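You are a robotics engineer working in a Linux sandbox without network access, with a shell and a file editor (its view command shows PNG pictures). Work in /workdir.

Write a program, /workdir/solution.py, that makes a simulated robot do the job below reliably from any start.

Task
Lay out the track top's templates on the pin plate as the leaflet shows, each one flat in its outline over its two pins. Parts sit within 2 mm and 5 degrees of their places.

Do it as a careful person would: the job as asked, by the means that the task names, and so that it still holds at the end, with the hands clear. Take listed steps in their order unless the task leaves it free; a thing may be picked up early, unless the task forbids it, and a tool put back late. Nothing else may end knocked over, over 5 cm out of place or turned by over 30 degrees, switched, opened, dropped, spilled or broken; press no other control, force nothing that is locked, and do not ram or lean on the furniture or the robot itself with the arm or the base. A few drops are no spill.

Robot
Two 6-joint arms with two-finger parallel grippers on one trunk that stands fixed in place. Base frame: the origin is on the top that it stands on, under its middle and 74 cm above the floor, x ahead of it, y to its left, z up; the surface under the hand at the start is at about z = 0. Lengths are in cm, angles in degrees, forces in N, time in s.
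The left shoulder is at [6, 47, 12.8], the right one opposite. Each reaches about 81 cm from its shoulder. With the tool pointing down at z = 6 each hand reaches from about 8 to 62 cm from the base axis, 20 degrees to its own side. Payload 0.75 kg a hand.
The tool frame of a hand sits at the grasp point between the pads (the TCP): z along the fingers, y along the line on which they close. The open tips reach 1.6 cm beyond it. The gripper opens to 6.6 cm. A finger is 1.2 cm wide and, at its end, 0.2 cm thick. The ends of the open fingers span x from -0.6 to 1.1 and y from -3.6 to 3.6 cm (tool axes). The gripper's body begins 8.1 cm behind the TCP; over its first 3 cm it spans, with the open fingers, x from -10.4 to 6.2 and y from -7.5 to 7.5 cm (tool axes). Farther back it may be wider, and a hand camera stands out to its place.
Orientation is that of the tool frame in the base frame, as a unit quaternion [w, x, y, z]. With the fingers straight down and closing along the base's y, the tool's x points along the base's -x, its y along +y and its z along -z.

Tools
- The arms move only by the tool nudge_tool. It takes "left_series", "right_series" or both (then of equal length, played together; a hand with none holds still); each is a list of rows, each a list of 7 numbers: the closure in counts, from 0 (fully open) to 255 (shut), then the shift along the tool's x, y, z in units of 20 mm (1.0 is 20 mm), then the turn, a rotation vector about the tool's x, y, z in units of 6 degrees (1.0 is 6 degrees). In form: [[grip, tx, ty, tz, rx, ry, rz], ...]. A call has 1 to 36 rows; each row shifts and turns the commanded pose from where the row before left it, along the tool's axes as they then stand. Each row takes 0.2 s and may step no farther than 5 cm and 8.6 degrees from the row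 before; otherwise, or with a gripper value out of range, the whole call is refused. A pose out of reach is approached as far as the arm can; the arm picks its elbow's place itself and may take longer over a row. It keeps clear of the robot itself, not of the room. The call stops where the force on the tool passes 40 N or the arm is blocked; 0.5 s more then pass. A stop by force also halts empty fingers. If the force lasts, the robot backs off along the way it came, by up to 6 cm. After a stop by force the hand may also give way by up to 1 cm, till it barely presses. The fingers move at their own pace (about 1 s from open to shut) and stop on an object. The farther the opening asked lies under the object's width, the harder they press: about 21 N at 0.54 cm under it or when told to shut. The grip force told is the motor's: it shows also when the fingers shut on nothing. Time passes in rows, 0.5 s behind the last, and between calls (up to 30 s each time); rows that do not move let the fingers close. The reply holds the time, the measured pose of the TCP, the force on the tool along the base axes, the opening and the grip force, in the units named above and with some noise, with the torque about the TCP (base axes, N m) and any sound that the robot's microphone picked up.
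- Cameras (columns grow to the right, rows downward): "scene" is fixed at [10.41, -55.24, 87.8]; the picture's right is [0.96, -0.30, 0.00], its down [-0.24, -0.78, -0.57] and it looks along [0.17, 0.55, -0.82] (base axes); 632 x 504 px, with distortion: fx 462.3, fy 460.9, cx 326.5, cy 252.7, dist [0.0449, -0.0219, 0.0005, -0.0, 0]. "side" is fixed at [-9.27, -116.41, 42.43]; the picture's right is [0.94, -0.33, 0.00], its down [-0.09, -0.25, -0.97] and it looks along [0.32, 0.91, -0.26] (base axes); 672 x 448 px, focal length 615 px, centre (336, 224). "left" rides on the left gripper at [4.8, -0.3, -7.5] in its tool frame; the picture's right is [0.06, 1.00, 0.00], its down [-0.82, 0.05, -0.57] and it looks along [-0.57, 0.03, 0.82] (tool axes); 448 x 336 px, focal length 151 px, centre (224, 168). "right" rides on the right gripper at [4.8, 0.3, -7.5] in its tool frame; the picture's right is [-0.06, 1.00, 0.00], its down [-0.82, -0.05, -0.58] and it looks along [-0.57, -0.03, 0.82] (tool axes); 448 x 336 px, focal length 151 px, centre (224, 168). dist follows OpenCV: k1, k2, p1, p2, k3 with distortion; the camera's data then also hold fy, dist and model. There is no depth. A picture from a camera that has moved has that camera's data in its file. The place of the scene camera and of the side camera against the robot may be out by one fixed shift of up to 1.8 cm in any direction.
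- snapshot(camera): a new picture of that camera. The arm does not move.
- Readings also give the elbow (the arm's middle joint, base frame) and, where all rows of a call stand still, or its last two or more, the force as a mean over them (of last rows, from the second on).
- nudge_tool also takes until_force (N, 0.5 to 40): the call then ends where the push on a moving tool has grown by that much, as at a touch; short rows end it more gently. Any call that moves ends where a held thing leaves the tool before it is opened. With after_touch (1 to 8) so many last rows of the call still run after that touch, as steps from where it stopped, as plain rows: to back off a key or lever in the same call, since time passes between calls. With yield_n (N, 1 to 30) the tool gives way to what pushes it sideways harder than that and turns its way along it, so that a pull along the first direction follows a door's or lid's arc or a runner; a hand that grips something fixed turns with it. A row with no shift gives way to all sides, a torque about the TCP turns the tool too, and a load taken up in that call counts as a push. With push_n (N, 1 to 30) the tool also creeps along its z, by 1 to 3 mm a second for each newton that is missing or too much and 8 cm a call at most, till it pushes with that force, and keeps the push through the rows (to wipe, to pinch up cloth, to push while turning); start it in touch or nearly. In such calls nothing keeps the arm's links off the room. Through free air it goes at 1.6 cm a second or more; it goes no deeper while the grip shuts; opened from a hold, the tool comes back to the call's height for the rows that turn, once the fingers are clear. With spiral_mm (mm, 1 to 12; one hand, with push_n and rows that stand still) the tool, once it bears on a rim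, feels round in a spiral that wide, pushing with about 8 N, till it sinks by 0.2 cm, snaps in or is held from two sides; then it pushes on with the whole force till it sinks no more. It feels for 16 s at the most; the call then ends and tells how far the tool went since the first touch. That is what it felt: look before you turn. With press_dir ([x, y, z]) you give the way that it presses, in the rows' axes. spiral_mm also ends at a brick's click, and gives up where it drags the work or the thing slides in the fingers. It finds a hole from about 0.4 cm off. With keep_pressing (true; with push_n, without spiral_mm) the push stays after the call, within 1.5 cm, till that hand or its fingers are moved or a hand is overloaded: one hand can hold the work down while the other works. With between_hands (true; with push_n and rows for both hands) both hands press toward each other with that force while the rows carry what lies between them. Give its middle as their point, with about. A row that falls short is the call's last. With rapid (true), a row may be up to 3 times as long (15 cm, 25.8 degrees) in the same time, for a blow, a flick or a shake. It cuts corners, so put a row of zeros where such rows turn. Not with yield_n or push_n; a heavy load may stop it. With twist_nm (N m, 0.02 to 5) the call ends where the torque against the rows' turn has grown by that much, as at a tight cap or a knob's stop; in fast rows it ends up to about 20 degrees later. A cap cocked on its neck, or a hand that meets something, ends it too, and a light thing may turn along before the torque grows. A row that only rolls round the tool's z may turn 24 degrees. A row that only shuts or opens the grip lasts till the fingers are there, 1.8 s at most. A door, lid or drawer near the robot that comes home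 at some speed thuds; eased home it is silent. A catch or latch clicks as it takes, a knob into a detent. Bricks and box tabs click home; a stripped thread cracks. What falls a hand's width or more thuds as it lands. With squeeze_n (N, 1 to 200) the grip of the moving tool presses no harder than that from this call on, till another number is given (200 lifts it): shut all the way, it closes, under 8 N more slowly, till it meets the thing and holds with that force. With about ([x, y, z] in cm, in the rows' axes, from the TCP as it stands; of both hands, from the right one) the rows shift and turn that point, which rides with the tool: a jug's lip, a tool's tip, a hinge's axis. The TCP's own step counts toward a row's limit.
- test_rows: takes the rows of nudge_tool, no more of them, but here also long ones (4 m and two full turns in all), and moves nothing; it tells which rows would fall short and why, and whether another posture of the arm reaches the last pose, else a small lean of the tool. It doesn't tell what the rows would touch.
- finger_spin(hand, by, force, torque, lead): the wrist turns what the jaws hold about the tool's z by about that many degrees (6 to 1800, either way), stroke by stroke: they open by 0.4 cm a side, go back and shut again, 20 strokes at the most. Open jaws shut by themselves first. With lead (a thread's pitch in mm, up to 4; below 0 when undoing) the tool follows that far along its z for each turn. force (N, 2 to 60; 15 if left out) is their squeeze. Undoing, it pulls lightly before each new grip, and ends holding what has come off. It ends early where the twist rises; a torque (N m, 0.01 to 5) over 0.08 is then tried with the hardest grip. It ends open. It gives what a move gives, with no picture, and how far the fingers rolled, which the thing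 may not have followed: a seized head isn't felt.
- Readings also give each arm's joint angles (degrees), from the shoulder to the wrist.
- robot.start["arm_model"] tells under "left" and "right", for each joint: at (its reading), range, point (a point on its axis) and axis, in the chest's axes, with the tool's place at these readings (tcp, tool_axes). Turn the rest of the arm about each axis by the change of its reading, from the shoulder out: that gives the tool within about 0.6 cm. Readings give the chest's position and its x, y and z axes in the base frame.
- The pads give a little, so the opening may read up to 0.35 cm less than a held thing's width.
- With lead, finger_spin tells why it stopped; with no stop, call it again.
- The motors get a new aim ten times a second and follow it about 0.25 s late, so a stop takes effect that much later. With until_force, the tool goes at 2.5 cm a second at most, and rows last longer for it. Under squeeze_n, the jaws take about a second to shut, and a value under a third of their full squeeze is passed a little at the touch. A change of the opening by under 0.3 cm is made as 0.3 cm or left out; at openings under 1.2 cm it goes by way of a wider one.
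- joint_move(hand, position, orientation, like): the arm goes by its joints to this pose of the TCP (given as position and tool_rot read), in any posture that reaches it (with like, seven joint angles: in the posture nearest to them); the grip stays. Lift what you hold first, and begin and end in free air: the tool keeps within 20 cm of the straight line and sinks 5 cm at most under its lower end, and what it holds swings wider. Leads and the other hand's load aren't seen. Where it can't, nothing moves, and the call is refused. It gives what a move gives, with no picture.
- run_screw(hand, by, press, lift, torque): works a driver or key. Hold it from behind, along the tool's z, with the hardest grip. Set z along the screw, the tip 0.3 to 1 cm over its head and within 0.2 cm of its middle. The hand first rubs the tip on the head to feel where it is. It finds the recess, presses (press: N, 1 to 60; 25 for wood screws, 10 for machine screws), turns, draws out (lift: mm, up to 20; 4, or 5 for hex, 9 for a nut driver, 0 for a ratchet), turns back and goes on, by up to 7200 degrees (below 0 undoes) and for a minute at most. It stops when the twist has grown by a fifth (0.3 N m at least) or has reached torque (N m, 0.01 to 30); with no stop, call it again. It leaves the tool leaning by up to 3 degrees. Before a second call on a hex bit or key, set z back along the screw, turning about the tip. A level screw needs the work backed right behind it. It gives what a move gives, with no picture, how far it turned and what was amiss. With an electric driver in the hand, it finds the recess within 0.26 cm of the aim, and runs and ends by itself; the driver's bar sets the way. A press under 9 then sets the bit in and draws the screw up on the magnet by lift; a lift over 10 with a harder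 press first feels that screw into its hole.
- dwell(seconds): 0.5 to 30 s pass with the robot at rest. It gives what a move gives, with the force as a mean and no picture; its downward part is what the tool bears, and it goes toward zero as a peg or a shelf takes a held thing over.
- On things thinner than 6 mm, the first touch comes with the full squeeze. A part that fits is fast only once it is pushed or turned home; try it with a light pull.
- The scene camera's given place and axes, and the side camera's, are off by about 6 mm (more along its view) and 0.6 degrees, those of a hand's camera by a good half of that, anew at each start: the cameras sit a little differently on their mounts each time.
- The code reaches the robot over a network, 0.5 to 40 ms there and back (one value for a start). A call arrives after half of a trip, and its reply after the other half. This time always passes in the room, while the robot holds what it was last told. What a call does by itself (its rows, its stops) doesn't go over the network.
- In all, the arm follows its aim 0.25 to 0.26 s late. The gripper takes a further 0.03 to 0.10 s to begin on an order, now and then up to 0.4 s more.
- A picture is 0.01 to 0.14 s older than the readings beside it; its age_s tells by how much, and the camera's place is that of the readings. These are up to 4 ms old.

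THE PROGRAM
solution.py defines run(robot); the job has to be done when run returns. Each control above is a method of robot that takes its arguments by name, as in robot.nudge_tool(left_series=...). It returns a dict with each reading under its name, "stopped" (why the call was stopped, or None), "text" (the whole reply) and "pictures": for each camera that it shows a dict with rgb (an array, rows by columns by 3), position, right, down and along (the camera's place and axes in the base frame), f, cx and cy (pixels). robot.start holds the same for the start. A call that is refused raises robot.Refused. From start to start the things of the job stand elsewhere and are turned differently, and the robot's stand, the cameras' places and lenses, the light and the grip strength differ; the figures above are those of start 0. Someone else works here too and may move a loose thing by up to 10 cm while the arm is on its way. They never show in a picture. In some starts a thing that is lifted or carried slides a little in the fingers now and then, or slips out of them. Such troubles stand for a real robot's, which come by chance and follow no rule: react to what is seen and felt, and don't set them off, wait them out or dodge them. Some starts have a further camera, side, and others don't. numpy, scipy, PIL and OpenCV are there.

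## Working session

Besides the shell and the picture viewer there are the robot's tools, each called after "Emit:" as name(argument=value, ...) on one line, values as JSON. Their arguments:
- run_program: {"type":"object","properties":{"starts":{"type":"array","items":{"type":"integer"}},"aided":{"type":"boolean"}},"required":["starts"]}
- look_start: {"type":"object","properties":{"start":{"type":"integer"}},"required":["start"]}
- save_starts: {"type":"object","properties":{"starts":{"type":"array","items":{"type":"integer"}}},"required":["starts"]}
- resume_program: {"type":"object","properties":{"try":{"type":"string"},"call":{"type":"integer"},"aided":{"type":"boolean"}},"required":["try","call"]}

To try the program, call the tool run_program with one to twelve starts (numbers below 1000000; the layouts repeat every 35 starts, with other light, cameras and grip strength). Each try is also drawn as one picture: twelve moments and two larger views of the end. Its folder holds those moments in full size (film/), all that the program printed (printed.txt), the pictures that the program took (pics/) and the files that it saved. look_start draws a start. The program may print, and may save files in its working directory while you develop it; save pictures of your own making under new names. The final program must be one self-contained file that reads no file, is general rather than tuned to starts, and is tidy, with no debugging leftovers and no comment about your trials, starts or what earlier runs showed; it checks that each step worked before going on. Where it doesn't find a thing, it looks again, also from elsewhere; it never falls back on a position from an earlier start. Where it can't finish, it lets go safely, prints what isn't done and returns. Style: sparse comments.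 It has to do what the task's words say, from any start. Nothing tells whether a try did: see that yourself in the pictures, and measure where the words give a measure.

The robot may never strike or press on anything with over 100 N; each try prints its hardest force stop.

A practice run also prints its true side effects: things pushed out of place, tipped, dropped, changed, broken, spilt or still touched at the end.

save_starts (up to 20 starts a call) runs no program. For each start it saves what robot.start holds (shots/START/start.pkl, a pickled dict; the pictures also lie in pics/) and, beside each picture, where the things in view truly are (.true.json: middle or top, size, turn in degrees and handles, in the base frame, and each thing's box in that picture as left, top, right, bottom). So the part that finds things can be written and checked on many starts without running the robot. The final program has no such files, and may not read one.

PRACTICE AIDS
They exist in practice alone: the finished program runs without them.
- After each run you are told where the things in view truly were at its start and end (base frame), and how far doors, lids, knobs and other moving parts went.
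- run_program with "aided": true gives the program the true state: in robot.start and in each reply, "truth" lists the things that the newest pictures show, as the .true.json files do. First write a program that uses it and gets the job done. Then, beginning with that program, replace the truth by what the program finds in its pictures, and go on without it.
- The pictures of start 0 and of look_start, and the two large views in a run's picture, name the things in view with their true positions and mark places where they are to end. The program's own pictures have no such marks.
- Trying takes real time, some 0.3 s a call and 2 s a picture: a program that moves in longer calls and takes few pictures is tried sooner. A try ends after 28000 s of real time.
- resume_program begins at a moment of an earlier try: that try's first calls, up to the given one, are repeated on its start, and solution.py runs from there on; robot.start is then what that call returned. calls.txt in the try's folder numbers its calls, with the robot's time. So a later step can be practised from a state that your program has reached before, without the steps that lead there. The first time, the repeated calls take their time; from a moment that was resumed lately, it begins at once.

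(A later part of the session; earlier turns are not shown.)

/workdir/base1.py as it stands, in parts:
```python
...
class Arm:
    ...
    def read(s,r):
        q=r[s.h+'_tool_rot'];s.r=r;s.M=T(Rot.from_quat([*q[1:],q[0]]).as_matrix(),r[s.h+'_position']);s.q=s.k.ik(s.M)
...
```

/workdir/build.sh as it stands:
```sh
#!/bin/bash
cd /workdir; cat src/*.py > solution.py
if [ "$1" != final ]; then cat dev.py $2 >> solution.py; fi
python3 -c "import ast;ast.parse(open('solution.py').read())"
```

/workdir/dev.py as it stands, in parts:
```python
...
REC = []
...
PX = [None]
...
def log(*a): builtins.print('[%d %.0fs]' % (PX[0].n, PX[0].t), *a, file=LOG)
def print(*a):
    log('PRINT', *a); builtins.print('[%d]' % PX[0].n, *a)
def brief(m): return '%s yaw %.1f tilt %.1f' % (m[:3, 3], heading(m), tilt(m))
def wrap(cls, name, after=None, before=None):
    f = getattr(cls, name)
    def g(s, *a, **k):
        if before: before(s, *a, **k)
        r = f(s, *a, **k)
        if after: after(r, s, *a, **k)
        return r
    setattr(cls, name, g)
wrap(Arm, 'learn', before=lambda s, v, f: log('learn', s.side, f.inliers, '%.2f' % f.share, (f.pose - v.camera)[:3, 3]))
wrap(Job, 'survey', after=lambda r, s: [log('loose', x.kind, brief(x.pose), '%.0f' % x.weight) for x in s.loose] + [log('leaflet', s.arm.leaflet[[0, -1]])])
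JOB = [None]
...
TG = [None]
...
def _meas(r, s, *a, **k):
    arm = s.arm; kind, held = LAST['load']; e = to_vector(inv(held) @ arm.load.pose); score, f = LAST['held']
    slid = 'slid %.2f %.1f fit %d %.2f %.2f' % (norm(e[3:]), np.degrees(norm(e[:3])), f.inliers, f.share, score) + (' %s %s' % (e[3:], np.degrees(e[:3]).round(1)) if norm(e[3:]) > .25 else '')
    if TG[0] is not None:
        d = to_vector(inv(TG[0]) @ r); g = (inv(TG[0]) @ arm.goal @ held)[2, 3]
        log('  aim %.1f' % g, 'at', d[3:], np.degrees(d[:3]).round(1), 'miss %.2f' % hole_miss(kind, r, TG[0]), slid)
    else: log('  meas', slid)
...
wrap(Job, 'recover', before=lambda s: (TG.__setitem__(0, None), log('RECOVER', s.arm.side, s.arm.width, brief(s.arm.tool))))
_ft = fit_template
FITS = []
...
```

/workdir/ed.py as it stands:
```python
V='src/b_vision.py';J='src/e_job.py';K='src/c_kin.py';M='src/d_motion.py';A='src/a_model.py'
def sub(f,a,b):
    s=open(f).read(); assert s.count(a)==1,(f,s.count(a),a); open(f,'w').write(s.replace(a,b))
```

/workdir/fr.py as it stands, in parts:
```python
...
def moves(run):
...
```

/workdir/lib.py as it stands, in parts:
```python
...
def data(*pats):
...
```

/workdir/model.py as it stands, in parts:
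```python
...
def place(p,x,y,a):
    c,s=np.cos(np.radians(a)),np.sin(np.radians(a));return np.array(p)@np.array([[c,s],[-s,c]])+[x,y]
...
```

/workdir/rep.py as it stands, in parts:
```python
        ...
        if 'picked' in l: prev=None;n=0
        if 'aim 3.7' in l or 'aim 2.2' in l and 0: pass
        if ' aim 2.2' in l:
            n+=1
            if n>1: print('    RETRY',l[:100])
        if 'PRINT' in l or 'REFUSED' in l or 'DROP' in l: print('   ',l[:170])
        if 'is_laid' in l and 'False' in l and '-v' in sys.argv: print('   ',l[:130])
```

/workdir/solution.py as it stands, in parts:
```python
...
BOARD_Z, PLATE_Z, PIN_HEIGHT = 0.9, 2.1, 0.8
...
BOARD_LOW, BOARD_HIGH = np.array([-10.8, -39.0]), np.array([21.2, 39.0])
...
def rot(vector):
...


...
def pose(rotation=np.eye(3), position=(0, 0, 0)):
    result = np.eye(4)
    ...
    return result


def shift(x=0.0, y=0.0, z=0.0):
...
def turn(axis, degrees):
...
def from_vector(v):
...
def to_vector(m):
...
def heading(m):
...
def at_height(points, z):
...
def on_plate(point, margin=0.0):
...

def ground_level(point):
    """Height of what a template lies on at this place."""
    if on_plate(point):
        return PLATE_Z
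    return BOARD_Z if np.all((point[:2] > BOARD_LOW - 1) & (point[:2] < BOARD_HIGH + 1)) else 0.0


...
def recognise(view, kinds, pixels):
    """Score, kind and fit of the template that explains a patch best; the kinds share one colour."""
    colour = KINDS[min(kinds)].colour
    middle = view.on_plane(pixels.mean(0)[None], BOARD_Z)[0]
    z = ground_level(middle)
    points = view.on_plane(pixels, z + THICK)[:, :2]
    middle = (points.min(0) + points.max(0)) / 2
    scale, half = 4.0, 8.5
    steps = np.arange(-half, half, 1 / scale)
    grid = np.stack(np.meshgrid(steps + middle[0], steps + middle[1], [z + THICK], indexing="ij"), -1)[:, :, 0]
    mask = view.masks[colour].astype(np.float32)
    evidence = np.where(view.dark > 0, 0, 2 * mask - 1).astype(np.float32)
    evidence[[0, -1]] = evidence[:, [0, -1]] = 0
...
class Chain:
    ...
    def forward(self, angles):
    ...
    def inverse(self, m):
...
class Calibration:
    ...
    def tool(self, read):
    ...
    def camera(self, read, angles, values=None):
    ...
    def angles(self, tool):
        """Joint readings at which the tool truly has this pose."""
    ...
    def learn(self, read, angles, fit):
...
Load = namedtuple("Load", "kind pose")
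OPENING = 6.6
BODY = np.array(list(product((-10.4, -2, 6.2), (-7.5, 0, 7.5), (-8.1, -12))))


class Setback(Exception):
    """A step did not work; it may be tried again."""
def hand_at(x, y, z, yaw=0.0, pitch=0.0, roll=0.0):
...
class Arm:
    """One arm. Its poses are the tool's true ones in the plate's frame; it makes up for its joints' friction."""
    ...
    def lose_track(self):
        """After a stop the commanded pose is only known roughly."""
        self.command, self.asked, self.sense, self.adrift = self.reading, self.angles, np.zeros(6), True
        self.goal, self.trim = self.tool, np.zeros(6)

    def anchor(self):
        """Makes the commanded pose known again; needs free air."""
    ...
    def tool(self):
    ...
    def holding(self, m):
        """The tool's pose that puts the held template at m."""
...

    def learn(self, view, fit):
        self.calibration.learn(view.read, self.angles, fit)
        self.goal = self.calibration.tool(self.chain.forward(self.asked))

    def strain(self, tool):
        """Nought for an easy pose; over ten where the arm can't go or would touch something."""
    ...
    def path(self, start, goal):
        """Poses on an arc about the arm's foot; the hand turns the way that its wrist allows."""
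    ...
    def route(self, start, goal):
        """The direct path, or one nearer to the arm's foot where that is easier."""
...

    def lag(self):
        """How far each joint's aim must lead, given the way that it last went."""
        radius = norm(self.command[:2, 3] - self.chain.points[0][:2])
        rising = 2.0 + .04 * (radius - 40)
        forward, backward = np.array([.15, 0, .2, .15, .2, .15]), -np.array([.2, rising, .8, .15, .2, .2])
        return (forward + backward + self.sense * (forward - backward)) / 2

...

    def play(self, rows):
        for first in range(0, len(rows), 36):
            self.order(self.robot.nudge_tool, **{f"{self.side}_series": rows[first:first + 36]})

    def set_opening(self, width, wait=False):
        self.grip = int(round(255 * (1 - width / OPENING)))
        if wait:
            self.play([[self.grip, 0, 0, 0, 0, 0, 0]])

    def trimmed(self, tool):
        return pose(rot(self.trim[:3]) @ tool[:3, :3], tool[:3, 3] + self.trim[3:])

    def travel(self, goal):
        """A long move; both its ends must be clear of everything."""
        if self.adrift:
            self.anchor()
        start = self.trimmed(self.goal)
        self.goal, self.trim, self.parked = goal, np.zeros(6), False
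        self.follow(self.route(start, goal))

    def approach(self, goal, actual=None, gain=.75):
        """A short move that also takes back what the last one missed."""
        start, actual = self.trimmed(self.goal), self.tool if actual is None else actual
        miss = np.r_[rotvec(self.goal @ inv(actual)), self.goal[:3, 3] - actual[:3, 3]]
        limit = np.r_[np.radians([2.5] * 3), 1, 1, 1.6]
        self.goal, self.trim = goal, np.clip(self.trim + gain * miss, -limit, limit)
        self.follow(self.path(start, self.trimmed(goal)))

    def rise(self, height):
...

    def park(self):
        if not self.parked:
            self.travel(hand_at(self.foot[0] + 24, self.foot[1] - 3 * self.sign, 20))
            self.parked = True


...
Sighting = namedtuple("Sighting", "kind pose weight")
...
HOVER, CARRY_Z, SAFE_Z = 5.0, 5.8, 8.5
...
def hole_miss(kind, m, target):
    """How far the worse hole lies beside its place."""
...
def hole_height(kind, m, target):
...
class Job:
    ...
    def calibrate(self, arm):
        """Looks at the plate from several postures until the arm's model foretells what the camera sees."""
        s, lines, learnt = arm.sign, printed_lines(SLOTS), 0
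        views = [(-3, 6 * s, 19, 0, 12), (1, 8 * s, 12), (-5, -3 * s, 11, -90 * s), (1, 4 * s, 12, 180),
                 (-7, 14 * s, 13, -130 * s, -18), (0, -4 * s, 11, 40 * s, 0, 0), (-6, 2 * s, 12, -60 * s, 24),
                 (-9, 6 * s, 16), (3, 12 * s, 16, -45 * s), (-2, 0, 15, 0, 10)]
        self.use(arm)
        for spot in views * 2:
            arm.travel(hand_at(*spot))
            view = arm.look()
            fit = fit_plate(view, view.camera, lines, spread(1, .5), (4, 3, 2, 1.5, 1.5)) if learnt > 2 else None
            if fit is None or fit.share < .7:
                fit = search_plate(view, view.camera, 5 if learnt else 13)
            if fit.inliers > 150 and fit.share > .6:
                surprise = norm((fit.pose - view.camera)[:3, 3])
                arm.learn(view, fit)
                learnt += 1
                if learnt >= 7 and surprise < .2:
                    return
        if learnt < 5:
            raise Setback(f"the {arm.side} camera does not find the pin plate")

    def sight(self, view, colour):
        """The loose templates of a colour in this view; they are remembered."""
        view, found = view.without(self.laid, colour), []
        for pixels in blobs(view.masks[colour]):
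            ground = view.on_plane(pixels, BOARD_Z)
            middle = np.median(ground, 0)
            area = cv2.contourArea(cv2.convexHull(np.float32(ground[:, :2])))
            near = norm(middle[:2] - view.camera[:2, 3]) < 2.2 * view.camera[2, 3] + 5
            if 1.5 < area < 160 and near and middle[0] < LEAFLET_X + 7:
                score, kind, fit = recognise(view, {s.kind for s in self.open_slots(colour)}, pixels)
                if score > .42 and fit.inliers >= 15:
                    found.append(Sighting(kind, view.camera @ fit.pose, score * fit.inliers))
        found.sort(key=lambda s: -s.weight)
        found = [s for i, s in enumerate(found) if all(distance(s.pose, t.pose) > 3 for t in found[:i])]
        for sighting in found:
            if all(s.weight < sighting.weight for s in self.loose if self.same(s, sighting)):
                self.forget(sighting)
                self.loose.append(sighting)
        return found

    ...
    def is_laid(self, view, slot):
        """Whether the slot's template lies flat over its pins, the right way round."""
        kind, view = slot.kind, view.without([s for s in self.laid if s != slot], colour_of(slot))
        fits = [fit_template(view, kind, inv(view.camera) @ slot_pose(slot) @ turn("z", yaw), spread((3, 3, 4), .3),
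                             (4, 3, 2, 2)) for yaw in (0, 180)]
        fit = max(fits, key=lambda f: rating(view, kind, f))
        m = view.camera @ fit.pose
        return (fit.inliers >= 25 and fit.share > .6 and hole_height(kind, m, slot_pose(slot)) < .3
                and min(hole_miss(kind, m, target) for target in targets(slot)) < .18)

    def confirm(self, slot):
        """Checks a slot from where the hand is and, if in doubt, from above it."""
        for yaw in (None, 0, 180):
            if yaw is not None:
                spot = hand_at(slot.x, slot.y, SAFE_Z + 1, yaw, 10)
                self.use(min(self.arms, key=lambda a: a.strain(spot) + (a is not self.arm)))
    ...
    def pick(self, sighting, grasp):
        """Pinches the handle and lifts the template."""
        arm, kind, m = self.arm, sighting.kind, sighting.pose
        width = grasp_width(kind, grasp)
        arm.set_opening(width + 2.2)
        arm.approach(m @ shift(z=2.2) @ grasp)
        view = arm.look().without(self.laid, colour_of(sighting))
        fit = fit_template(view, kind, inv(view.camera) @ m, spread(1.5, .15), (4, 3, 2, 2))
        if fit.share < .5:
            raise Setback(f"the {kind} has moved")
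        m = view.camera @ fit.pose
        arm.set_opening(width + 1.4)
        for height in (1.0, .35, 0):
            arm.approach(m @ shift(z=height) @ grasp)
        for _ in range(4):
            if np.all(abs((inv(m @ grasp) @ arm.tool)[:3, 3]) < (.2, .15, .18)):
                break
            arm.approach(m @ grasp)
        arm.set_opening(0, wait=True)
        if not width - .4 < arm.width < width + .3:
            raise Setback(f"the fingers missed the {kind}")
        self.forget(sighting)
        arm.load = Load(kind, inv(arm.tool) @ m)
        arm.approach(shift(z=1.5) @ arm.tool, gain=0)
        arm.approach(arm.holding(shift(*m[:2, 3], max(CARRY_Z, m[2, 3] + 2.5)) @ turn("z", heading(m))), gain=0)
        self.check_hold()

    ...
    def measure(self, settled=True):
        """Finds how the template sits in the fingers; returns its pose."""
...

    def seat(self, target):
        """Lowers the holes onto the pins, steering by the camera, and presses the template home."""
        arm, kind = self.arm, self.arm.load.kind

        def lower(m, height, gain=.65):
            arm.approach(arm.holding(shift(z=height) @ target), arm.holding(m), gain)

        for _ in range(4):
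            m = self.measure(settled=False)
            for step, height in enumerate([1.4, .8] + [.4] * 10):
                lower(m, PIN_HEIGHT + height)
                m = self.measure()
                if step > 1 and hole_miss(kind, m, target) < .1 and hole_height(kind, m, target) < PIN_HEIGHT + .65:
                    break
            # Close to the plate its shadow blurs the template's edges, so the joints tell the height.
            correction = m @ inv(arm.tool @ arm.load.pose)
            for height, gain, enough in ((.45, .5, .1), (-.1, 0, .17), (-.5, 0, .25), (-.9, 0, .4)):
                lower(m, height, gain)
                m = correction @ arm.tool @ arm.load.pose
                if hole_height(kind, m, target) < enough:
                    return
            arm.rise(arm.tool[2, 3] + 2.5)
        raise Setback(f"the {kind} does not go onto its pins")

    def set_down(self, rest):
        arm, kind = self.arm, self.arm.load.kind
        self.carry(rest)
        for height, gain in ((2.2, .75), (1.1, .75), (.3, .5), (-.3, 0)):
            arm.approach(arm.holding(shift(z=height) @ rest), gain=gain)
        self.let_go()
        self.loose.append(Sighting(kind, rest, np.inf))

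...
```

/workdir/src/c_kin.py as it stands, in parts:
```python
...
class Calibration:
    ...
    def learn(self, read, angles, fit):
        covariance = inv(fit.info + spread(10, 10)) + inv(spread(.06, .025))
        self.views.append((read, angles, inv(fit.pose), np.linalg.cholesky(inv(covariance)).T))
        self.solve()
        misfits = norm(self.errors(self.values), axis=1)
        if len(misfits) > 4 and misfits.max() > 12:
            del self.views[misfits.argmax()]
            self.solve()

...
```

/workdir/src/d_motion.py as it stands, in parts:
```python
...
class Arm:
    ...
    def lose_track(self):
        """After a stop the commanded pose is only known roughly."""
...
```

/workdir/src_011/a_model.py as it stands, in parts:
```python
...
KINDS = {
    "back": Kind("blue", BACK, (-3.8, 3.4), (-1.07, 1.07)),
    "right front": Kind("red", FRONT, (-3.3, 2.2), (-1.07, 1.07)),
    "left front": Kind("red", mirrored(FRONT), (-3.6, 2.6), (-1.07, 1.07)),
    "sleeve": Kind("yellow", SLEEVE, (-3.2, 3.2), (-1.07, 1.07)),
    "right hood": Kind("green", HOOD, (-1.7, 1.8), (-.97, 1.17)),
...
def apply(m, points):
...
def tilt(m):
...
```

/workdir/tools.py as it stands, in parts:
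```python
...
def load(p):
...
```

```bash
cd /workdir && python3 - <<'E'
from ed import *
sub(K,'misfits.max() > 12','misfits.max() > 16')
E
python3 t23.py | grep -E "start1[67]"
cat > t25.py <<'E'
from lib import *
import collections
E=collections.defaultdict(list)
for r in sorted(glob.glob('runs/012*')):
    if '17' in r[9:]: continue
    for d in data(r[5:]):
        if d['run'].endswith(r[5:]) and d['tag']=='sight' and d['camera'][2,3]<18 and d['truth']:
            P=[t for t in pickle.load(open(r+'/rec.pkl','rb'))[0][2]['truth'] if t['name']=='pin plate'] if 0 else None
            P=np.array([31,5.5 if '67' in r else .5,0])
            for k,m,w in d['found']:
                if norm(m[:2,3]-d['camera'][:2,3])>8: continue
                O=np.array(KINDS[k].outline);c=np.r_[(O.min(0)+O.max(0))/2,1]
                T=[t for t in d['truth'] if t['name']==k+' template']
                if not T: continue
                t=min(T,key=lambda t:norm(np.array(t['centre'])-P-m[:3,3]))
                e=apply(m,c)+P-t['centre']
                E[k].append((e[2],norm(e[:2]),tilt(m)-t['tilt']))
                if abs(e[2])>.22: print(r[9:],d['call'],k,e,'tilt %.1f/%d'%(tilt(m),t['tilt']),m[:3,3])
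for k,v in E.items(): v=np.array(v);print(k,len(v),np.percentile(v[:,0],[0,10,50,90,100]),np.percentile(v[:,1],[50,100]))
E
python3 t25.py
```

```text
012_start16 r 7/7 [8.7 8.6 3.  9.9 9.9 7.5 9.6] minelbow 30 [ 0.7  0.2 -0.8 -2.6  0.5  0.7]
012_start16 l 7/7 [ 9.5 10.8  8.4  6.7  9.8  9.2  8.6] minelbow 30 [-0.9 -0.1 -0.6  2.6 -1.7 -2.4]
012_start17 r 8/9 [2.5 2.2 1.9 2.  3.6 5.2 2.6 1.5] minelbow 15 [-1.6 -0.1 -0.7  5.2 -1.8 -0.1]
012_start17 l 7/7 [1.9 1.8 0.9 1.9 1.8 1.7 1.4] minelbow 37 [-0.2 -0.2  0.   0.8  0.7 -1.2]
start12 311 pocket [-0.08 -0.03 -0.25] tilt 0.4/0 [ 18.81 -31.33   0.65]
start12 355 pocket [-0.08  0.16 -0.31] tilt 1.2/0 [20.74 32.75  0.59]
start14 242 right hood [-0.14  0.17 -0.31] tilt 1.2/0 [ 8.49 32.7   0.59]
start14 301 pocket [-0.19  0.3  -0.33] tilt 0.5/0 [17.82 36.4   0.57]
start15 242 right hood [-0.18  0.03 -0.23] tilt 11.9/11 [ 3.85 39.94  0.49]
start15 268 left hood [-0.11 -0.1  -0.33] tilt 0.3/0 [ 16.22 -15.51   0.57]
start15 312 pocket [-0.08  0.05 -0.25] tilt 18.7/19 [18.02 39.63  0.4 ]
start15 395 collar [-0.   -0.09 -0.24] tilt 0.5/0 [ 12.85 -25.42   0.66]
start16 372 pocket [ 0.29  0.1  -0.27] tilt 2.6/0 [ 15.11 -37.56   0.63]
start19 238 right hood [-0.04  0.09 -0.24] tilt 12.1/13 [ 8.03 39.77  0.46]
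start19 274 pocket [ 0.05  0.08 -0.23] tilt 0.8/0 [20.16 27.87  0.67]
start21 311 pocket [-0.03 -0.06 -0.22] tilt 1.2/0 [16.87 26.32  0.68]
start22 228 sleeve [ 0.    0.03 -0.26] tilt 0.6/0 [16.79 20.83  0.64]
start22 330 right hood [-0.14  0.19 -0.36] tilt 17.5/18 [21.57 30.13  0.42]
start22 387 pocket [-0.01  0.1  -0.24] tilt 0.9/0 [19.57 36.81  0.66]
start8 243 left hood [-0.    0.03 -0.27] tilt 0.4/0 [  7.44 -20.17   0.63]
start8 289 pocket [-0.08 -0.03 -0.36] tilt 0.8/0 [ 18.41 -22.85   0.54]
start8 391 collar [-0.09 -0.14 -0.25] tilt 1.1/0 [ 13.85 -34.84   0.65]
back 12 [-0.08 -0.07 -0.03  0.01  0.13] [0.06 0.19]
left front 22 [-0.17 -0.15 -0.07 -0.01  0.05] [0.09 0.31]
right front 13 [-0.1  -0.09 -0.04  0.08  0.14] [0.1  0.18]
sleeve 23 [-0.26 -0.17 -0.12 -0.01  0.11] [0.07 0.27]
right hood 11 [-0.36 -0.31 -0.14  0.01  0.07] [0.13 0.24]
left hood 26 [-0.33 -0.21 -0.14 -0.04  0.1 ] [0.09 0.39]
pocket 26 [-0.36 -0.29 -0.12  0.06  0.14] [0.09 0.36]
hem band 14 [-0.16 -0.16 -0.02  0.04  0.06] [0.07 0.17]
collar 11 [-0.25 -0.24 -0.07 -0.02  0.19] [0.1  0.31]
```

```bash
cd /workdir && cat > t26.py <<'E'
from fr import *
import sys
for m in moves(glob.glob('runs/'+sys.argv[1])[0]):
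    if int(sys.argv[2])<=m['i']<=int(sys.argv[3]): print(m['i'],m['rows'],m['m'][:3,3],'q',m['q'][[1,2,4]].round(1),'dc',(m['c']-m['c0'])[[0,1,2,4]],'dq',(m['q']-m['q0'])[[0,1,2,4]],'e',(m['c']-m['q'])[[0,1,2,4]])
E
python3 t26.py 012_start8 348 360; python3 t26.py 012_start8 402 424
```

```text
348 24 [31.14 44.15 19.94] q [-22.1 117.7  80.9] dc [-57.07 -51.61  45.4    6.76] dq [-57.23 -52.25  44.06   6.91] e [ 0.05 -1.67  0.18  0.3 ]
349 21 [47.66 -8.42  8.18] q [45.5 48.1 83.3] dc [ 32.11  68.65 -70.27  -0.14] dq [ 31.61  67.63 -69.    -0.37] e [ 0.22 -0.26 -0.96  0.08]
351 2 [47.17 -8.2   5.9 ] q [43.  56.9 74.2] dc [ 1.26 -5.1   9.99 -9.63] dq [ 1.31 -2.46  8.78 -9.07] e [ 0.17 -2.9   0.26 -0.47]
353 1 [47.15 -8.26  4.82] q [42.8 59.4 71.2] dc [ 0.05  0.29  2.26 -2.79] dq [ 0.14 -0.2   2.47 -2.96] e [ 0.08 -2.41  0.05 -0.3 ]
354 1 [47.2  -8.25  4.52] q [42.9 59.9 70.4] dc [-0.21  2.14  0.45 -0.84] dq [ 0.01  0.04  0.52 -0.84] e [-0.14 -0.31 -0.02 -0.31]
355 1 [47.08 -8.37  2.92] q [44.4 60.1 69.9] dc [-0.23  1.59  0.18 -0.47] dq [-0.11  1.52  0.25 -0.52] e [-0.27 -0.24 -0.1  -0.26]
356 1 [47.07 -8.43  2.83] q [44.5 60.2 69.9] dc [-0.02 -1.88 -0.15  0.06] dq [-0.04  0.04  0.1  -0.01] e [-0.25 -2.16 -0.35 -0.2 ]
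357 1 [47.34 -8.2   4.31] q [43.  60.1 69.7] dc [ 0.05 -1.83 -0.36  0.08] dq [-0.02 -1.42 -0.12 -0.19] e [-0.18 -2.57 -0.58  0.08]
358 1 [47.27 -8.25  4.29] q [43.  60.2 69.9] dc [ 0.07  1.87 -0.07  0.28] dq [ 0.02 -0.02  0.04  0.19] e [-0.13 -0.69 -0.7   0.17]
359 1 [47.06 -8.43  2.87] q [44.6 59.9 70.3] dc [ 0.04  1.85 -0.18  0.08] dq [-0.02  1.6  -0.31  0.48] e [-0.07 -0.44 -0.57 -0.23]
360 1 [47.07 -8.42  2.85] q [44.7 59.8 70.3] dc [0. 0. 0. 0.] dq [ 0.    0.05 -0.05  0.  ] e [-0.07 -0.48 -0.52 -0.23]
403 1 [27.61 -8.2   6.69] q [22.5 90.2 68. ] dc [ 0.59  2.2  -0.67  0.03] dq [ 0.55  2.   -0.48 -0.12] e [ 0.23 -0.03 -0.88 -0.09]
405 1 [27.67 -7.89  6.21] q [23.1 90.1 67. ] dc [ 0.03  0.5   0.94 -1.38] dq [ 0.12  0.66 -0.08 -0.95] e [ 0.13 -0.2   0.14 -0.52]
407 1 [27.52 -8.31  5.5 ] q [23.2 91.5 66. ] dc [-0.08  0.25  1.16 -0.66] dq [ 0.06  0.07  1.38 -0.98] e [-0.01 -0.01 -0.08 -0.2 ]
409 1 [27.42 -8.36  5.31] q [23.4 91.6 66.1] dc [-0.19  0.01 -0.49  0.1 ] dq [-0.13  0.2   0.08  0.06] e [-0.07 -0.21 -0.65 -0.16]
411 1 [27.73 -8.14  5.91] q [21.8 93.  63.5] dc [-0.88 -3.54  2.14 -3.01] dq [-0.74 -1.59  1.35 -2.6 ] e [-0.21 -2.15  0.13 -0.57]
413 1 [27.68 -8.12  5.88] q [21.8 93.  63.4] dc [-0.06  1.6  -0.51  0.59] dq [ 0.02 -0.    0.07 -0.09] e [-0.29 -0.55 -0.44  0.11]
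415 1 [27.52 -8.36  5.3 ] q [22.6 92.9 64.2] dc [-0.04  1.24 -0.35  0.4 ] dq [-0.11  0.84 -0.15  0.78] e [-0.22 -0.15 -0.64 -0.27]
417 1 [27.57 -8.27  5.3 ] q [22.7 92.9 63.9] dc [ 0.   -0.52 -0.19 -0.47] dq [-0.07  0.01 -0.01 -0.28] e [-0.15 -0.68 -0.82 -0.46]
419 1 [27.61 -8.18  5.38] q [22.6 92.7 63.8] dc [ 0.09 -0.75  0.07 -0.28] dq [ 0.04 -0.03 -0.12 -0.07] e [-0.1  -1.41 -0.62 -0.67]
421 1 [27.79 -7.99  5.12] q [22.7 93.1 62.4] dc [ 0.08  1.41  1.19 -1.37] dq [-0.01  0.11  0.39 -1.41] e [-0.01 -0.1   0.18 -0.63]
422 1 [27.81 -7.97  5.1 ] q [22.7 93.2 62.3] dc [-0.    0.61  0.41 -0.88] dq [ 0.   -0.    0.05 -0.16] e [-0.01  0.51  0.54 -1.35]
423 1 [27.86 -7.9   5.09] q [22.5 93.5 61.5] dc [-0.    0.35  0.29 -0.63] dq [ 0.01 -0.19  0.34 -0.74] e [-0.02  1.04  0.49 -1.24]
424 1 [27.88 -7.84  5.09] q [22.4 93.8 60.9] dc [-0.    0.35  0.28 -0.63] dq [-0.03 -0.18  0.32 -0.64] e [ 0.    1.58  0.45 -1.24]
```

```bash
cd /workdir && cp -r src src_012 && python3 - <<'E'
from ed import *
s=open(M).read()
a=s.index('    def lag(self):');b=s.index('    def play(self, rows):')
s=s[:a]+'''    def swing(self, tool, rise):
        """The motion that takes the tool this much higher by the shoulder alone."""
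        shoulder = self.chain.points[1] + self.calibration.values[12:]
        axis = np.cross(apply(tool, (0, 0, -self.chain.hand)) - shoulder, (0, 0, 1))
        r = rot(axis * rise / np.cross(axis, tool[:3, 3] - shoulder)[2])
        return pose(r, shoulder - r @ shoulder)

    def lead(self):
        """How far each joint's aim must lead it against friction, given the way that it goes."""
        radius = norm(self.command[:2, 3] - self.chain.points[0][:2])
        leads = FRICTION + self.trim
        leads[1, 1] -= .04 * (radius - 40)
        return leads[self.backward, range(6)]

    def rows_to(self, target):
        step, rows = to_vector(inv(self.command) @ target), []
        for left in range(int(max(norm(step[3:]) / 4.8, np.degrees(norm(step[:3])) / 8.4)) + 1, 0, -1):
            step = to_vector(inv(self.command) @ target) / left
            rows.append([self.grip, *(step[3:] / 2).tolist(), *(np.degrees(step[:3]) / 6).tolist()])
            self.command = self.command @ from_vector(step)
        return rows

    def follow(self, poses, gain):
        """Goes through the poses and learns from what each joint misses. None is turned back for a trifle."""
        rows, asked, aim = [], self.angles, self.chain.inverse(self.command)
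        for m in poses:
            change = self.calibration.angles(m) - asked
            moving = abs(change) > np.where((change < 0) == self.backward, .03, TRIFLE)
            self.backward = np.where(moving, change < 0, self.backward)
            asked = asked + change * moving
            aim = np.where(moving, asked + self.lead(), aim)
            rows += self.rows_to(self.chain.forward(aim))
        self.play(rows + [self.still_row()])
        self.trim[self.backward, range(6)] += gain * np.clip(asked - self.angles, -.6, .6)
        self.trim = np.clip(self.trim, -.8, .8)

    def still_row(self):
        return [self.grip, 0, 0, 0, 0, 0, 0]

'''+s[b:]
a=s.index('    def trimmed(self, tool):');b=s.index('    def park(self):')
s=s[:a]+'''    def travel(self, goal):
        """A long move; both its ends must be clear of everything."""
        if self.adrift:
            self.anchor()
        self.trim, self.parked = self.trim / 2, False
        self.follow(self.route(self.tool, goal), .3)

    def approach(self, goal, touching=False):
        self.follow(self.path(self.tool, goal), 0 if touching else .6)

    def rise(self, height):
        """Goes straight up from where the tool is."""
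        if self.tool[2, 3] < height:
            self.approach(shift(z=height - self.tool[2, 3]) @ self.tool, touching=True)

'''+s[b:]
open(M,'w').write(s)
sub(M,'self.play([[self.grip, 0, 0, 0, 0, 0, 0]])','self.play([self.still_row()])')
sub(M,'''        self.command, self.asked, self.sense, self.adrift = self.reading, self.angles, np.zeros(6), True
        self.goal, self.trim = self.tool, np.zeros(6)
''','''        self.command, self.adrift = self.reading, True
        self.backward, self.trim = np.zeros(6, int), np.zeros((2, 6))
''')
sub(M,'''    def learn(self, view, fit):
        self.calibration.learn(view.read, self.angles, fit)
        self.goal = self.calibration.tool(self.chain.forward(self.asked))

''','')
sub(M,'''OPENING = 6.6
''','''OPENING = 6.6
FRICTION = np.array([[.15, -.2, .1, .12, .3, .1], [-.15, -2.05, -.85, -.1, -.2, -.15]])
TRIFLE = np.array([.04, .35, .12, .1, .1, .1])
''')
sub(J,'arm.learn(view, fit)','arm.calibration.learn(view.read, arm.angles, fit)')
sub(J,'''        arm.approach(shift(z=1.5) @ arm.tool, gain=0)
        arm.approach(arm.holding(shift(*m[:2, 3], max(CARRY_Z, m[2, 3] + 2.5)) @ turn("z", heading(m))), gain=0)
''','''        arm.rise(arm.tool[2, 3] + 1.5)
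        arm.approach(arm.holding(shift(*m[:2, 3], max(CARRY_Z, m[2, 3] + 2.5)) @ turn("z", heading(m))))
''')
sub(J,'''        m = view.camera @ fit.pose
        arm.set_opening(width + 1.4)
        for height in (1.0, .35, 0):
            arm.approach(m @ shift(z=height) @ grasp)
        for _ in range(4):
            if np.all(abs((inv(m @ grasp) @ arm.tool)[:3, 3]) < (.2, .15, .18)):
                break
            arm.approach(m @ grasp)
''','''        m = resting(view, kind, fit)
        arm.set_opening(width + 1.4)
        for height in (1.4, .5, 0, 0, 0):
            arm.approach(m @ shift(z=height) @ grasp)
            if np.all(abs((inv(m @ grasp) @ arm.tool)[:3, 3]) < .2):
                break
''')
sub(J,'found.append(Sighting(kind, view.camera @ fit.pose, score','found.append(Sighting(kind, resting(view, kind, fit), score')
s=open(J).read()
a=s.index('    def seat(self, target):');b=s.index('    def set_down(self, rest):')
s=s[:a]+'''    def line_up(self, target):
        """Steers by the camera until a swing of the shoulder alone will bring the holes onto the pins.

        Returns the target as the arm's model has to take it.
        """
        arm, kind = self.arm, self.arm.load.kind
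        for step, clearance in enumerate([1.6, 1.0] + [.7] * 10):
            m = self.measure(settled=step > 0)
            believed = arm.tool @ arm.load.pose @ inv(m) @ target
            drop = m[2, 3] - target[2, 3] - PIN_HEIGHT
            if step > 1 and hole_miss(kind, arm.swing(arm.holding(m), -drop) @ m, target) < .06 + .005 * step:
                break
            entry = arm.holding(shift(z=PIN_HEIGHT) @ believed)
            arm.approach(arm.swing(entry, clearance) @ entry)
        return believed

    def seat(self, target):
        """Lowers the holes over the pins and presses the template home."""
        arm, kind = self.arm, self.arm.load.kind
        for _ in range(5):
            believed = self.line_up(target)
            for depth in (.25, -.2):
                if self.height_over(believed) > PIN_HEIGHT - .3:
                    arm.approach(arm.swing(arm.tool, depth - self.height_over(believed)) @ arm.tool, touching=True)
            if self.height_over(believed) < PIN_HEIGHT - .25:
                for depth, enough in ((-.1, .15), (-.4, .22), (-.8, .35)):
                    arm.approach(arm.holding(shift(z=depth) @ believed), touching=True)
                    if self.height_over(believed) < enough:
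                        return
            arm.rise(arm.tool[2, 3] + 2.2)
        raise Setback(f"the {kind} does not go onto its pins")

    def height_over(self, target):
        return hole_height(self.arm.load.kind, self.arm.tool @ self.arm.load.pose, target)

'''+s[b:]
open(J,'w').write(s)
sub(J,'''        for height, gain in ((2.2, .75), (1.1, .75), (.3, .5), (-.3, 0)):
            arm.approach(arm.holding(shift(z=height) @ rest), gain=gain)
''','''        for height in (2.2, 1.1, .3, -.3):
            arm.approach(arm.holding(shift(z=height) @ rest), touching=height < 1)
''')
sub(V,'''def ground_level(point):
    """Height of what a template lies on at this place."""
    if on_plate(point):
        return PLATE_Z
    return BOARD_Z if np.all((point[:2] > BOARD_LOW - 1) & (point[:2] < BOARD_HIGH + 1)) else 0.0
''','''def ground_level(point, margin):
    """Height of the plate, board or table at this place."""
    if on_plate(point, margin):
        return PLATE_Z
    return BOARD_Z if np.all((point[:2] > BOARD_LOW - margin) & (point[:2] < BOARD_HIGH + margin)) else 0.0


def resting(view, kind, fit):
    """A template's pose, brought forward along the line of sight where the fit has it sunk into the ground."""
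    m, outline = view.camera @ fit.pose, at_height(KINDS[kind].outline, 0)
    sunk = max(ground_level(p, -.6) - p[2] for p in apply(m, np.vstack([outline * .2, outline * .5])))
    sight = view.camera[:3, 3] - m[:3, 3]
    return shift(*sight * np.clip(sunk, 0, .6) / sight[2]) @ m
''')
sub(V,'z = ground_level(middle)','z = ground_level(middle, .5)')
s=open('dev.py').read()
s=s.replace("wrap(Arm, 'learn', before=lambda s, v, f: log('learn', s.side, f.inliers, '%.2f' % f.share, (f.pose - v.camera)[:3, 3]))","wrap(Calibration, 'learn', before=lambda s, r, q, f: log('learn', JOB[0].arm.side, f.inliers, '%.2f' % f.share, (f.pose - s.camera(r, q))[:3, 3]))")
s=s.replace("""d = to_vector(inv(TG[0]) @ r); g = (inv(TG[0]) @ arm.goal @ held)[2, 3]
        log('  aim %.1f' % g, 'at', d[3:], np.degrees(d[:3]).round(1), 'miss %.2f' % hole_miss(kind, r, TG[0]), slid)""","""p = arm.swing(arm.holding(r), TG[0][2, 3] + PIN_HEIGHT - r[2, 3]) @ r; d = to_vector(inv(TG[0]) @ p)
        log('  aim z %.2f' % (r[2, 3] - PLATE_Z), 'at', d[3:5], np.degrees(d[:3]).round(1), 'miss %.2f' % hole_miss(kind, p, TG[0]), slid)""")
s=s.replace("_ft = fit_template","""BL = [None]
wrap(Job, 'line_up', before=lambda s, t: (BL.__setitem__(0, None), log('  lineup')), after=lambda r, s, t: BL.__setitem__(0, r))
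def _push(r, arm, goal, touching=False):
    if BL[0] is not None and TG[0] is not None and arm.load:
        m = arm.tool @ arm.load.pose; d = to_vector(inv(BL[0]) @ m)
        log('  push %.2f' % (inv(BL[0]) @ goal @ arm.load.pose)[2, 3], d[3:], 'h %.2f' % hole_height(arm.load.kind, m, BL[0]), REC[-1][2].get(arm.side + '_force'))
wrap(Arm, 'approach', after=_push)
_ft = fit_template""")
open('dev.py','w').write(s)
s=open('rep.py').read()
s=s.replace("if ' aim 2.2' in l:","if 'lineup' in l:").replace("        if 'aim 3.7' in l or 'aim 2.2' in l and 0: pass\n","").replace("print('    RETRY',l[:100])","print('    RETRY',l[:14],end='\\n')").replace("'PRINT' in l or","'PRINT' in l and 'All temp' not in l or")
open('rep.py','w').write(s)
E
./build.sh && grep -n "\.goal\|\.asked\|\.sense" solution.py; python3 - <<'E'
import sys;sys.path.insert(0,'/workdir')
from lib import *
s=pickle.load(open('shots/0/start.pkl','rb'))
class R: start=s
a=Arm(R,'right');a.calibration.values[:6]=(1,.2,-.3,4,-2,1);t=hand_at(0,-3,5,70,20)
print(a.calibration.angles(a.swing(t,1)@t)-a.calibration.angles(t),(a.swing(t,1)@t-t)[:3,3],a.calibration.angles(a.tool)-a.angles)
E
```

```text
[ 0.   -1.14 -0.    0.    0.    0.  ] [0.07 0.13 1.  ] [ 0.  0. -0.  0.  0.  0.]
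```

Emit:
run_program(starts=[8,17,10,16], aided=true)

```text
start 8: the program ran to its end; ended at 502 s after 409 calls; force stops 0; side effects: none; picture: runs/013_start8/film.png
truly, at the start (base frame, cm): back template middle [20.9, 25.5, 1.9], turned -80.0 degrees; left front template middle [30.2, -27.0, 1.9], turned -18.0 degrees; right front template middle [23.8, 40.9, 1.7], turned -10.0 degrees; sleeve template middle [48.1, 20.9, 1.9], turned 149.0 degrees; sleeve template middle [18.8, -35.7, 1.7], turned -52.0 degrees; left hood template middle [38.5, -19.8, 1.9], turned -92.0 degrees; right hood template middle [32.1, 28.2, 1.9], turned -84.0 degrees; pocket template middle [49.5, 36.6, 1.9], turned 119.0 degrees; pocket template middle [49.5, -22.3, 1.9], turned 92.0 degrees; collar template middle [45.0, -34.2, 1.9], turned -26.0 degrees; hem band template middle [47.3, -8.4, 1.9], turned -169.0 degrees; pin plate middle [31.0, 0.5, 1.9], turned -90.0 degrees; lay plan board middle [36.2, 0.5, 0.5], turned -90.0 degrees; lay plan leaflet middle [63.7, 0.5, 13.3], turned -90.0 degrees
truly, at the end (base frame, cm): back template middle [34.8, 6.6, 3.1], turned -90.0 degrees; left front template middle [34.8, 12.7, 3.1], turned -90.0 degrees; right front template middle [34.8, 0.5, 3.1], turned -90.0 degrees; sleeve template middle [34.8, -4.8, 3.1], turned -90.0 degrees; sleeve template middle [34.8, -10.1, 3.1], turned 90.0 degrees; left hood template middle [26.5, 12.2, 3.1], turned -90.0 degrees; right hood template middle [26.5, 7.3, 3.1], turned -90.0 degrees; pocket template middle [27.6, 2.5, 3.1], turned -90.0 degrees; pocket template middle [27.6, -1.5, 3.1], turned -90.0 degrees; collar template middle [28.0,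 -8.7, 3.1], turned 180.0 degrees; hem band template middle [24.0, -1.2, 3.1], turned -180.0 degrees; ribbon reel middle [36.7, -71.0, 1.0], turned -75.0 degrees
[409] All templates lie in their outlines.

start 17: the program ran to its end; ended at 483 s after 401 calls; force stops 0; side effects: none; picture: runs/013_start17/film.png
truly, at the start (base frame, cm): back template middle [24.3, 24.7, 1.9], turned -66.0 degrees; left front template middle [27.2, -20.7, 1.9], turned -95.0 degrees; right front template middle [23.1, 36.4, 1.9], turned -60.0 degrees; sleeve template middle [43.6, 22.7, 1.9], turned -62.0 degrees; sleeve template middle [25.0, -34.3, 1.9], turned 145.0 degrees; left hood template middle [46.5, -12.6, 1.9], turned 121.0 degrees; right hood template middle [39.9, 38.9, 1.9], turned 4.0 degrees; pocket template middle [32.7, 40.7, 1.6], turned -148.0 degrees; pocket template middle [39.9, -39.3, 1.7], turned -101.0 degrees; collar template middle [44.7, -27.9, 1.9], turned -72.0 degrees; hem band template middle [47.7, 8.0, 1.9], turned -14.0 degrees; pin plate middle [31.0, 0.5, 1.9], turned -90.0 degrees; lay plan board middle [36.2, 0.5, 0.5], turned -90.0 degrees; lay plan leaflet middle [64.2, 1.9, 13.3], turned -88.0 degrees
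truly, at the end (base frame, cm): back template middle [34.8, 6.6, 3.1], turned -90.0 degrees; left front template middle [34.8, 12.7, 3.1], turned -90.0 degrees; right front template middle [34.8, 0.5, 3.1], turned -90.0 degrees; sleeve template middle [34.8, -4.8, 3.1], turned -90.0 degrees; sleeve template middle [34.8, -10.1, 3.1], turned 90.0 degrees; left hood template middle [26.5, 12.2, 3.1], turned -90.0 degrees; right hood template middle [26.4, 7.2, 3.1], turned -90.0 degrees; pocket template middle [27.6, 2.5, 3.1], turned -90.0 degrees; pocket template middle [27.6, -1.6, 3.1], turned -90.0 degrees; collar template middle [28.0, -8.7, 3.1], turned 180.0 degrees; hem band template middle [24.0, -1.3, 3.1], turned 0.0 degrees; ribbon reel middle [36.7, -71.0, 1.0], turned -75.0 degrees
[401] All templates lie in their outlines.

start 10: the program ran to its end; ended at 479 s after 412 calls; force stops 0; side effects: none; picture: runs/013_start10/film.png
truly, at the start (base frame, cm): back template middle [21.3, 23.8, 1.9], turned -102.0 degrees; left front template middle [30.4, -18.8, 1.9], turned -101.0 degrees; right front template middle [18.7, 36.1, 1.6], turned 33.0 degrees; sleeve template middle [41.0, 22.7, 1.9], turned -98.0 degrees; sleeve template middle [21.7, -35.5, 1.9], turned -96.0 degrees; left hood template middle [49.1, -11.7, 1.9], turned 127.0 degrees; right hood template middle [37.8, 31.5, 1.9], turned 136.0 degrees; pocket template middle [47.1, 38.0, 1.9], turned 11.0 degrees; pocket template middle [42.8, -37.7, 1.9], turned 31.0 degrees; collar template middle [51.0, -33.6, 1.9], turned -68.0 degrees; hem band template middle [48.2, 12.4, 1.9], turned -33.0 degrees; pin plate middle [31.0, 0.5, 1.9], turned -90.0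 degrees; lay plan board middle [36.2, 0.5, 0.5], turned -90.0 degrees; lay plan leaflet middle [63.7, 0.5, 13.3], turned -90.0 degrees
truly, at the end (base frame, cm): back template middle [34.8, 6.6, 3.1], turned -90.0 degrees; left front template middle [34.8, 12.7, 3.1], turned -90.0 degrees; right front template middle [34.8, 0.5, 3.1], turned -90.0 degrees; sleeve template middle [34.8, -4.8, 3.1], turned -90.0 degrees; sleeve template middle [34.9, -10.1, 3.1], turned 90.0 degrees; left hood template middle [26.4, 12.2, 3.1], turned -90.0 degrees; right hood template middle [26.4, 7.3, 3.1], turned -90.0 degrees; pocket template middle [27.6, 2.5, 3.1], turned -90.0 degrees; pocket template middle [27.6, -1.5, 3.1], turned -90.0 degrees; collar template middle [28.0, -8.7, 3.1], turned -180.0 degrees; hem band template middle [24.0, -1.2, 3.1], turned -180.0 degrees; ribbon reel middle [36.7, -71.0, 1.0], turned -75.0 degrees
[412] All templates lie in their outlines.

start 16: the program ran to its end; ended at 497 s after 403 calls; force stops 0; side effects: none; picture: runs/013_start16/film.png
truly, at the start (base frame, cm): back template middle [27.0, 25.8, 1.9], turned 102.0 degrees; left front template middle [27.2, -20.7, 1.9], turned -95.0 degrees; right front template middle [23.3, 38.5, 1.9], turned 63.0 degrees; sleeve template middle [41.0, 22.7, 1.9], turned -98.0 degrees; sleeve template middle [20.8, -33.4, 1.9], turned 16.0 degrees; left hood template middle [46.1, -12.2, 1.9], turned 60.0 degrees; right hood template middle [40.6, 36.4, 1.9], turned -162.0 degrees; pocket template middle [53.3, 25.5, 1.6], turned 175.0 degrees; pocket template middle [45.8, -37.2, 1.9], turned 115.0 degrees; collar template middle [45.7, -24.7,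 1.9], turned -161.0 degrees; hem band template middle [49.0, 5.3, 1.9], turned 8.0 degrees; pin plate middle [31.0, 0.5, 1.9], turned -90.0 degrees; lay plan board middle [36.2, 0.5, 0.5], turned -90.0 degrees; lay plan leaflet middle [63.7, 0.5, 13.3], turned -90.0 degrees
truly, at the end (base frame, cm): back template middle [34.8, 6.6, 3.1], turned -90.0 degrees; left front template middle [34.8, 12.7, 3.1], turned -90.0 degrees; right front template middle [34.8, 0.5, 3.1], turned -90.0 degrees; sleeve template middle [34.8, -4.8, 3.1], turned -90.0 degrees; sleeve template middle [34.8, -10.1, 3.1], turned 90.0 degrees; left hood template middle [26.5, 12.2, 3.1], turned -90.0 degrees; right hood template middle [26.4, 7.3, 3.1], turned -90.0 degrees; pocket template middle [27.6, 2.5, 3.1], turned -89.0 degrees; pocket template middle [27.6, -1.5, 3.1], turned -89.0 degrees; collar template middle [28.0, -8.7, 3.1], turned -180.0 degrees; hem band template middle [24.0, -1.2, 3.1], turned 0.0 degrees; ribbon reel middle [36.7, -71.0, 1.0], turned -75.0 degrees
[403] All templates lie in their outlines.
```

```bash
cd /workdir && python3 rep.py 013 | cut -c1-150; grep -h -E "aim|push|seated|lineup" runs/013_start8/log.txt | cut -c1-100 | tail -42
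```

```text
== 013_start10 loose 12 [' [-1.  1.]'] relays 2 aims 54
    RETRY [134 178s]   l
    MOVED [214 255s] plan right hood [12.41 30.41  0.97] yaw -137.0 tilt 0.1 104 -> 0.00 l [6.83, 30.95, 0.94]
    [304 359s]   aim z 3.31 miss 0.56 slid 0.38 1.4 fit 29 0.97 0.80 [-0.05  0.04 -0.38] [ 0.1 -1.4  0.3]
== 013_start16 loose 11 [' [-1.  1.]'] relays 3 aims 37
    MOVED [46 84s] plan back [-0.52 27.85  0.92] yaw -168.6 tilt 0.3 118 -> 0.00 left gyaw [-4.08, 25.28, 0.91]
    MOVED [48 86s] plan back [ 1.52 29.4   0.97] yaw -168.7 tilt 0.2 152 -> 0.00 left gyaw [-0.52, 27.85, 0.92]
    [290 364s]   meas slid 0.08 1.3 fit 26 0.72 0.49
== 013_start17 loose 13 [' [0.  2.5]'] relays 2 aims 51
    [137 181s]   aim z 3.07 miss 0.51 slid 0.43 0.6 fit 81 1.00 0.93 [ 0.03  0.02 -0.43] [ 0.5 -0.4  0.1]
== 013_start8 loose 11 [' [-1.  1.]'] relays 3 aims 45
[270 350s]   lineup
[271 350s]   aim z 3.81 at [-0.26  0.48] [3.7 1.3 0.1] miss 0.54 slid 0.05 0.9 fit 41 0.98 0.86
[273 351s]   aim z 2.45 at [0.09 0.07] [ 0.  -0.1  0.3] miss 0.12 slid 0.01 0.0 fit 41 0.98 0.86
[275 352s]   aim z 1.86 at [ 0.02 -0.01] [-0.3 -0.  -0.1] miss 0.02 slid 0.03 0.0 fit 41 0.98 0.86
[276 353s]   push 0.23 [-0.12  0.04  0.31] h 0.33 [1.5, -0.7, 2.9]
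[277 354s]   push -0.10 [-0.05 -0.    0.12] h 0.13 [-1.8, -0.6, 9.0]
[277 354s] seated [-0.07 -0.02  0.09] F [-1.8, -0.6, 9.0]
[294 381s]   lineup
[295 381s]   aim z 3.31 at [-0.18 -0.55] [-3.1  1.4  0.3] miss 0.59 slid 0.04 0.1 fit 28 0.97 0.74
[297 382s]   aim z 2.35 at [-0.   -0.03] [-0.2  0.2 -0.3] miss 0.04 slid 0.01 0.0 fit 30 1.00 0.79
[299 383s]   aim z 1.76 at [-0.12  0.01] [ 0.   0.1 -0. ] miss 0.12 slid 0.02 0.0 fit 27 0.90 0.71
[301 384s]   aim z 1.22 at [-0.1  -0.02] [ 0.3  0.1 -0. ] miss 0.10 slid 0.01 0.0 fit 28 0.93 0.74
[303 385s]   aim z 1.25 at [ 0.01 -0.07] [-0.   0.   0.2] miss 0.07 slid 0.02 0.0 fit 29 0.97 0.78
[304 386s]   push 0.25 [ 0.01 -0.07  0.6 ] h 0.60 [-3.0, -3.8, 1.7]
[305 387s]   push -0.20 [-0.02 -0.04  0.13] h 0.14 [-3.6, -5.0, 2.3]
[306 388s]   push -0.10 [-0.02  0.05 -0.06] h -0.06 [-0.8, 0.2, 14.7]
[306 388s] seated [-0.04  0.05 -0.07] F [-0.8, 0.2, 14.7]
[323 414s]   lineup
[324 414s]   aim z 3.48 at [-0.26  0.5 ] [3.3 0.8 0. ] miss 0.56 slid 0.19 0.8 fit 24 0.92 0.71
[326 415s]   aim z 2.28 at [0.11 0.04] [ 0.2 -0.2  0. ] miss 0.12 slid 0.01 0.0 fit 22 0.88 0.71
[328 416s]   aim z 1.66 at [-0.08 -0.  ] [-0.4  0.2  0.1] miss 0.08 slid 0.02 0.0 fit 24 0.92 0.73
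[330 417s]   aim z 1.33 at [-0.08  0.07] [-0.1  0.   0.1] miss 0.11 slid 0.00 0.0 fit 20 0.91 0.75
[332 418s]   aim z 1.38 at [-0.06 -0.01] [ 0.1 -0.   0.1] miss 0.06 slid 0.03 0.0 fit 24 0.96 0.79
[333 419s]   push 0.25 [-0.04  0.04  0.42] h 0.43 [-2.4, 5.3, 0.0]
[334 420s]   push -0.10 [-0.15 -0.03  0.02] h 0.02 [0.0, -3.2, 13.6]
[334 420s] seated [-0.2  -0.05  0.  ] F [0.0, -3.2, 13.6]
[352 445s]   lineup
[353 445s]   aim z 3.79 at [-0.59  0.18] [0.9 2.8 0.3] miss 0.63 slid 0.02 0.5 fit 56 0.81 0.73
[355 446s]   aim z 2.53 at [-0.07  0.03] [-0.1  0.  -0.1] miss 0.08 slid 0.02 0.1 fit 64 0.85 0.78
[357 447s]   aim z 1.77 at [-0.06 -0.01] [-0.1 -0.1 -0.1] miss 0.06 slid 0.02 0.1 fit 66 0.86 0.79
[358 448s]   push 0.16 [-0.06  0.08  0.4 ] h 0.41 [-1.0, -0.7, 1.5]
[359 449s]   push -0.10 [ 0.08 -0.03  0.03] h 0.03 [-0.5, -1.8, 8.0]
[359 449s] seated [ 0.08 -0.03  0.03] F [-0.5, -1.8, 8.0]
[375 473s]   lineup
[376 473s]   aim z 3.76 at [-0.65  0.46] [2.3 1.8 0. ] miss 0.80 slid 0.03 1.7 fit 46 0.84 0.71
[378 474s]   aim z 2.27 at [-0.13  0.12] [ 0.1 -0.3  0. ] miss 0.18 slid 0.01 0.1 fit 53 0.95 0.82
[380 475s]   aim z 1.65 at [-0.08  0.07] [-0.2  0.1 -0.1] miss 0.11 slid 0.02 0.1 fit 50 0.93 0.82
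[382 476s]   aim z 1.53 at [-0.08  0.05] [-0.2  0.1 -0.1] miss 0.10 slid 0.01 0.0 fit 49 0.92 0.81
[384 477s]   aim z 1.44 at [-0.02 -0.07] [-0.3  0.  -0.1] miss 0.07 slid 0.01 0.1 fit 49 0.94 0.83
[385 478s]   push 0.22 [ 0.02 -0.02  0.41] h 0.42 [-1.9, -2.3, 0.9]
[386 479s]   push -0.10 [ 0.01 -0.01 -0.13] h -0.13 [2.0, 1.0, 8.0]
[386 479s] seated [ 0.01 -0.01 -0.13] F [2.0, 1.0, 8.0]
```

```bash
cd /workdir && cat > drop.py <<'E'

# ======== development only: drops the load now and then
import random
RND = random.Random(); DROPS = [0]; PLAN = [None]
_play = Arm.play
def play(s, rows):
    if PLAN[0] is None or not s.load: return _play(s, rows)
    k = max(1, int(len(rows) * PLAN[0])); PLAN[0] = None; DROPS[0] += 1
    first = [list(r) for r in rows[:k]]
    first[-1][0] = 180
    _play(s, first + [[180, 0, 0, 0, 0, 0, 0]] + [[255, 0, 0, 0, 0, 0, 0]] * 2)
    log('DROP', s.load.kind, brief(s.tool @ s.load.pose))
    r = PX[0].snapshot(camera=s.side)
    for t in r.get('truth') or []:
        if t['name'].startswith(s.load.kind): log('DROP lies', t['centre'], t['yaw'], 'tilt', t['tilt'], t['foot_top_z'])
    s.lose_track(); raise Setback('dropped')
Arm.play = play
def _arm_drop(s, target):
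    if DROPS[0] < 7 and RND.random() < .45: PLAN[0] = RND.choice([RND.uniform(.3, .8), RND.uniform(.7, 1), RND.uniform(.7, 1), 1.0])
wrap(Job, 'carry', before=_arm_drop)
E
./build.sh dev drop.py
```

```text
(no output)
```

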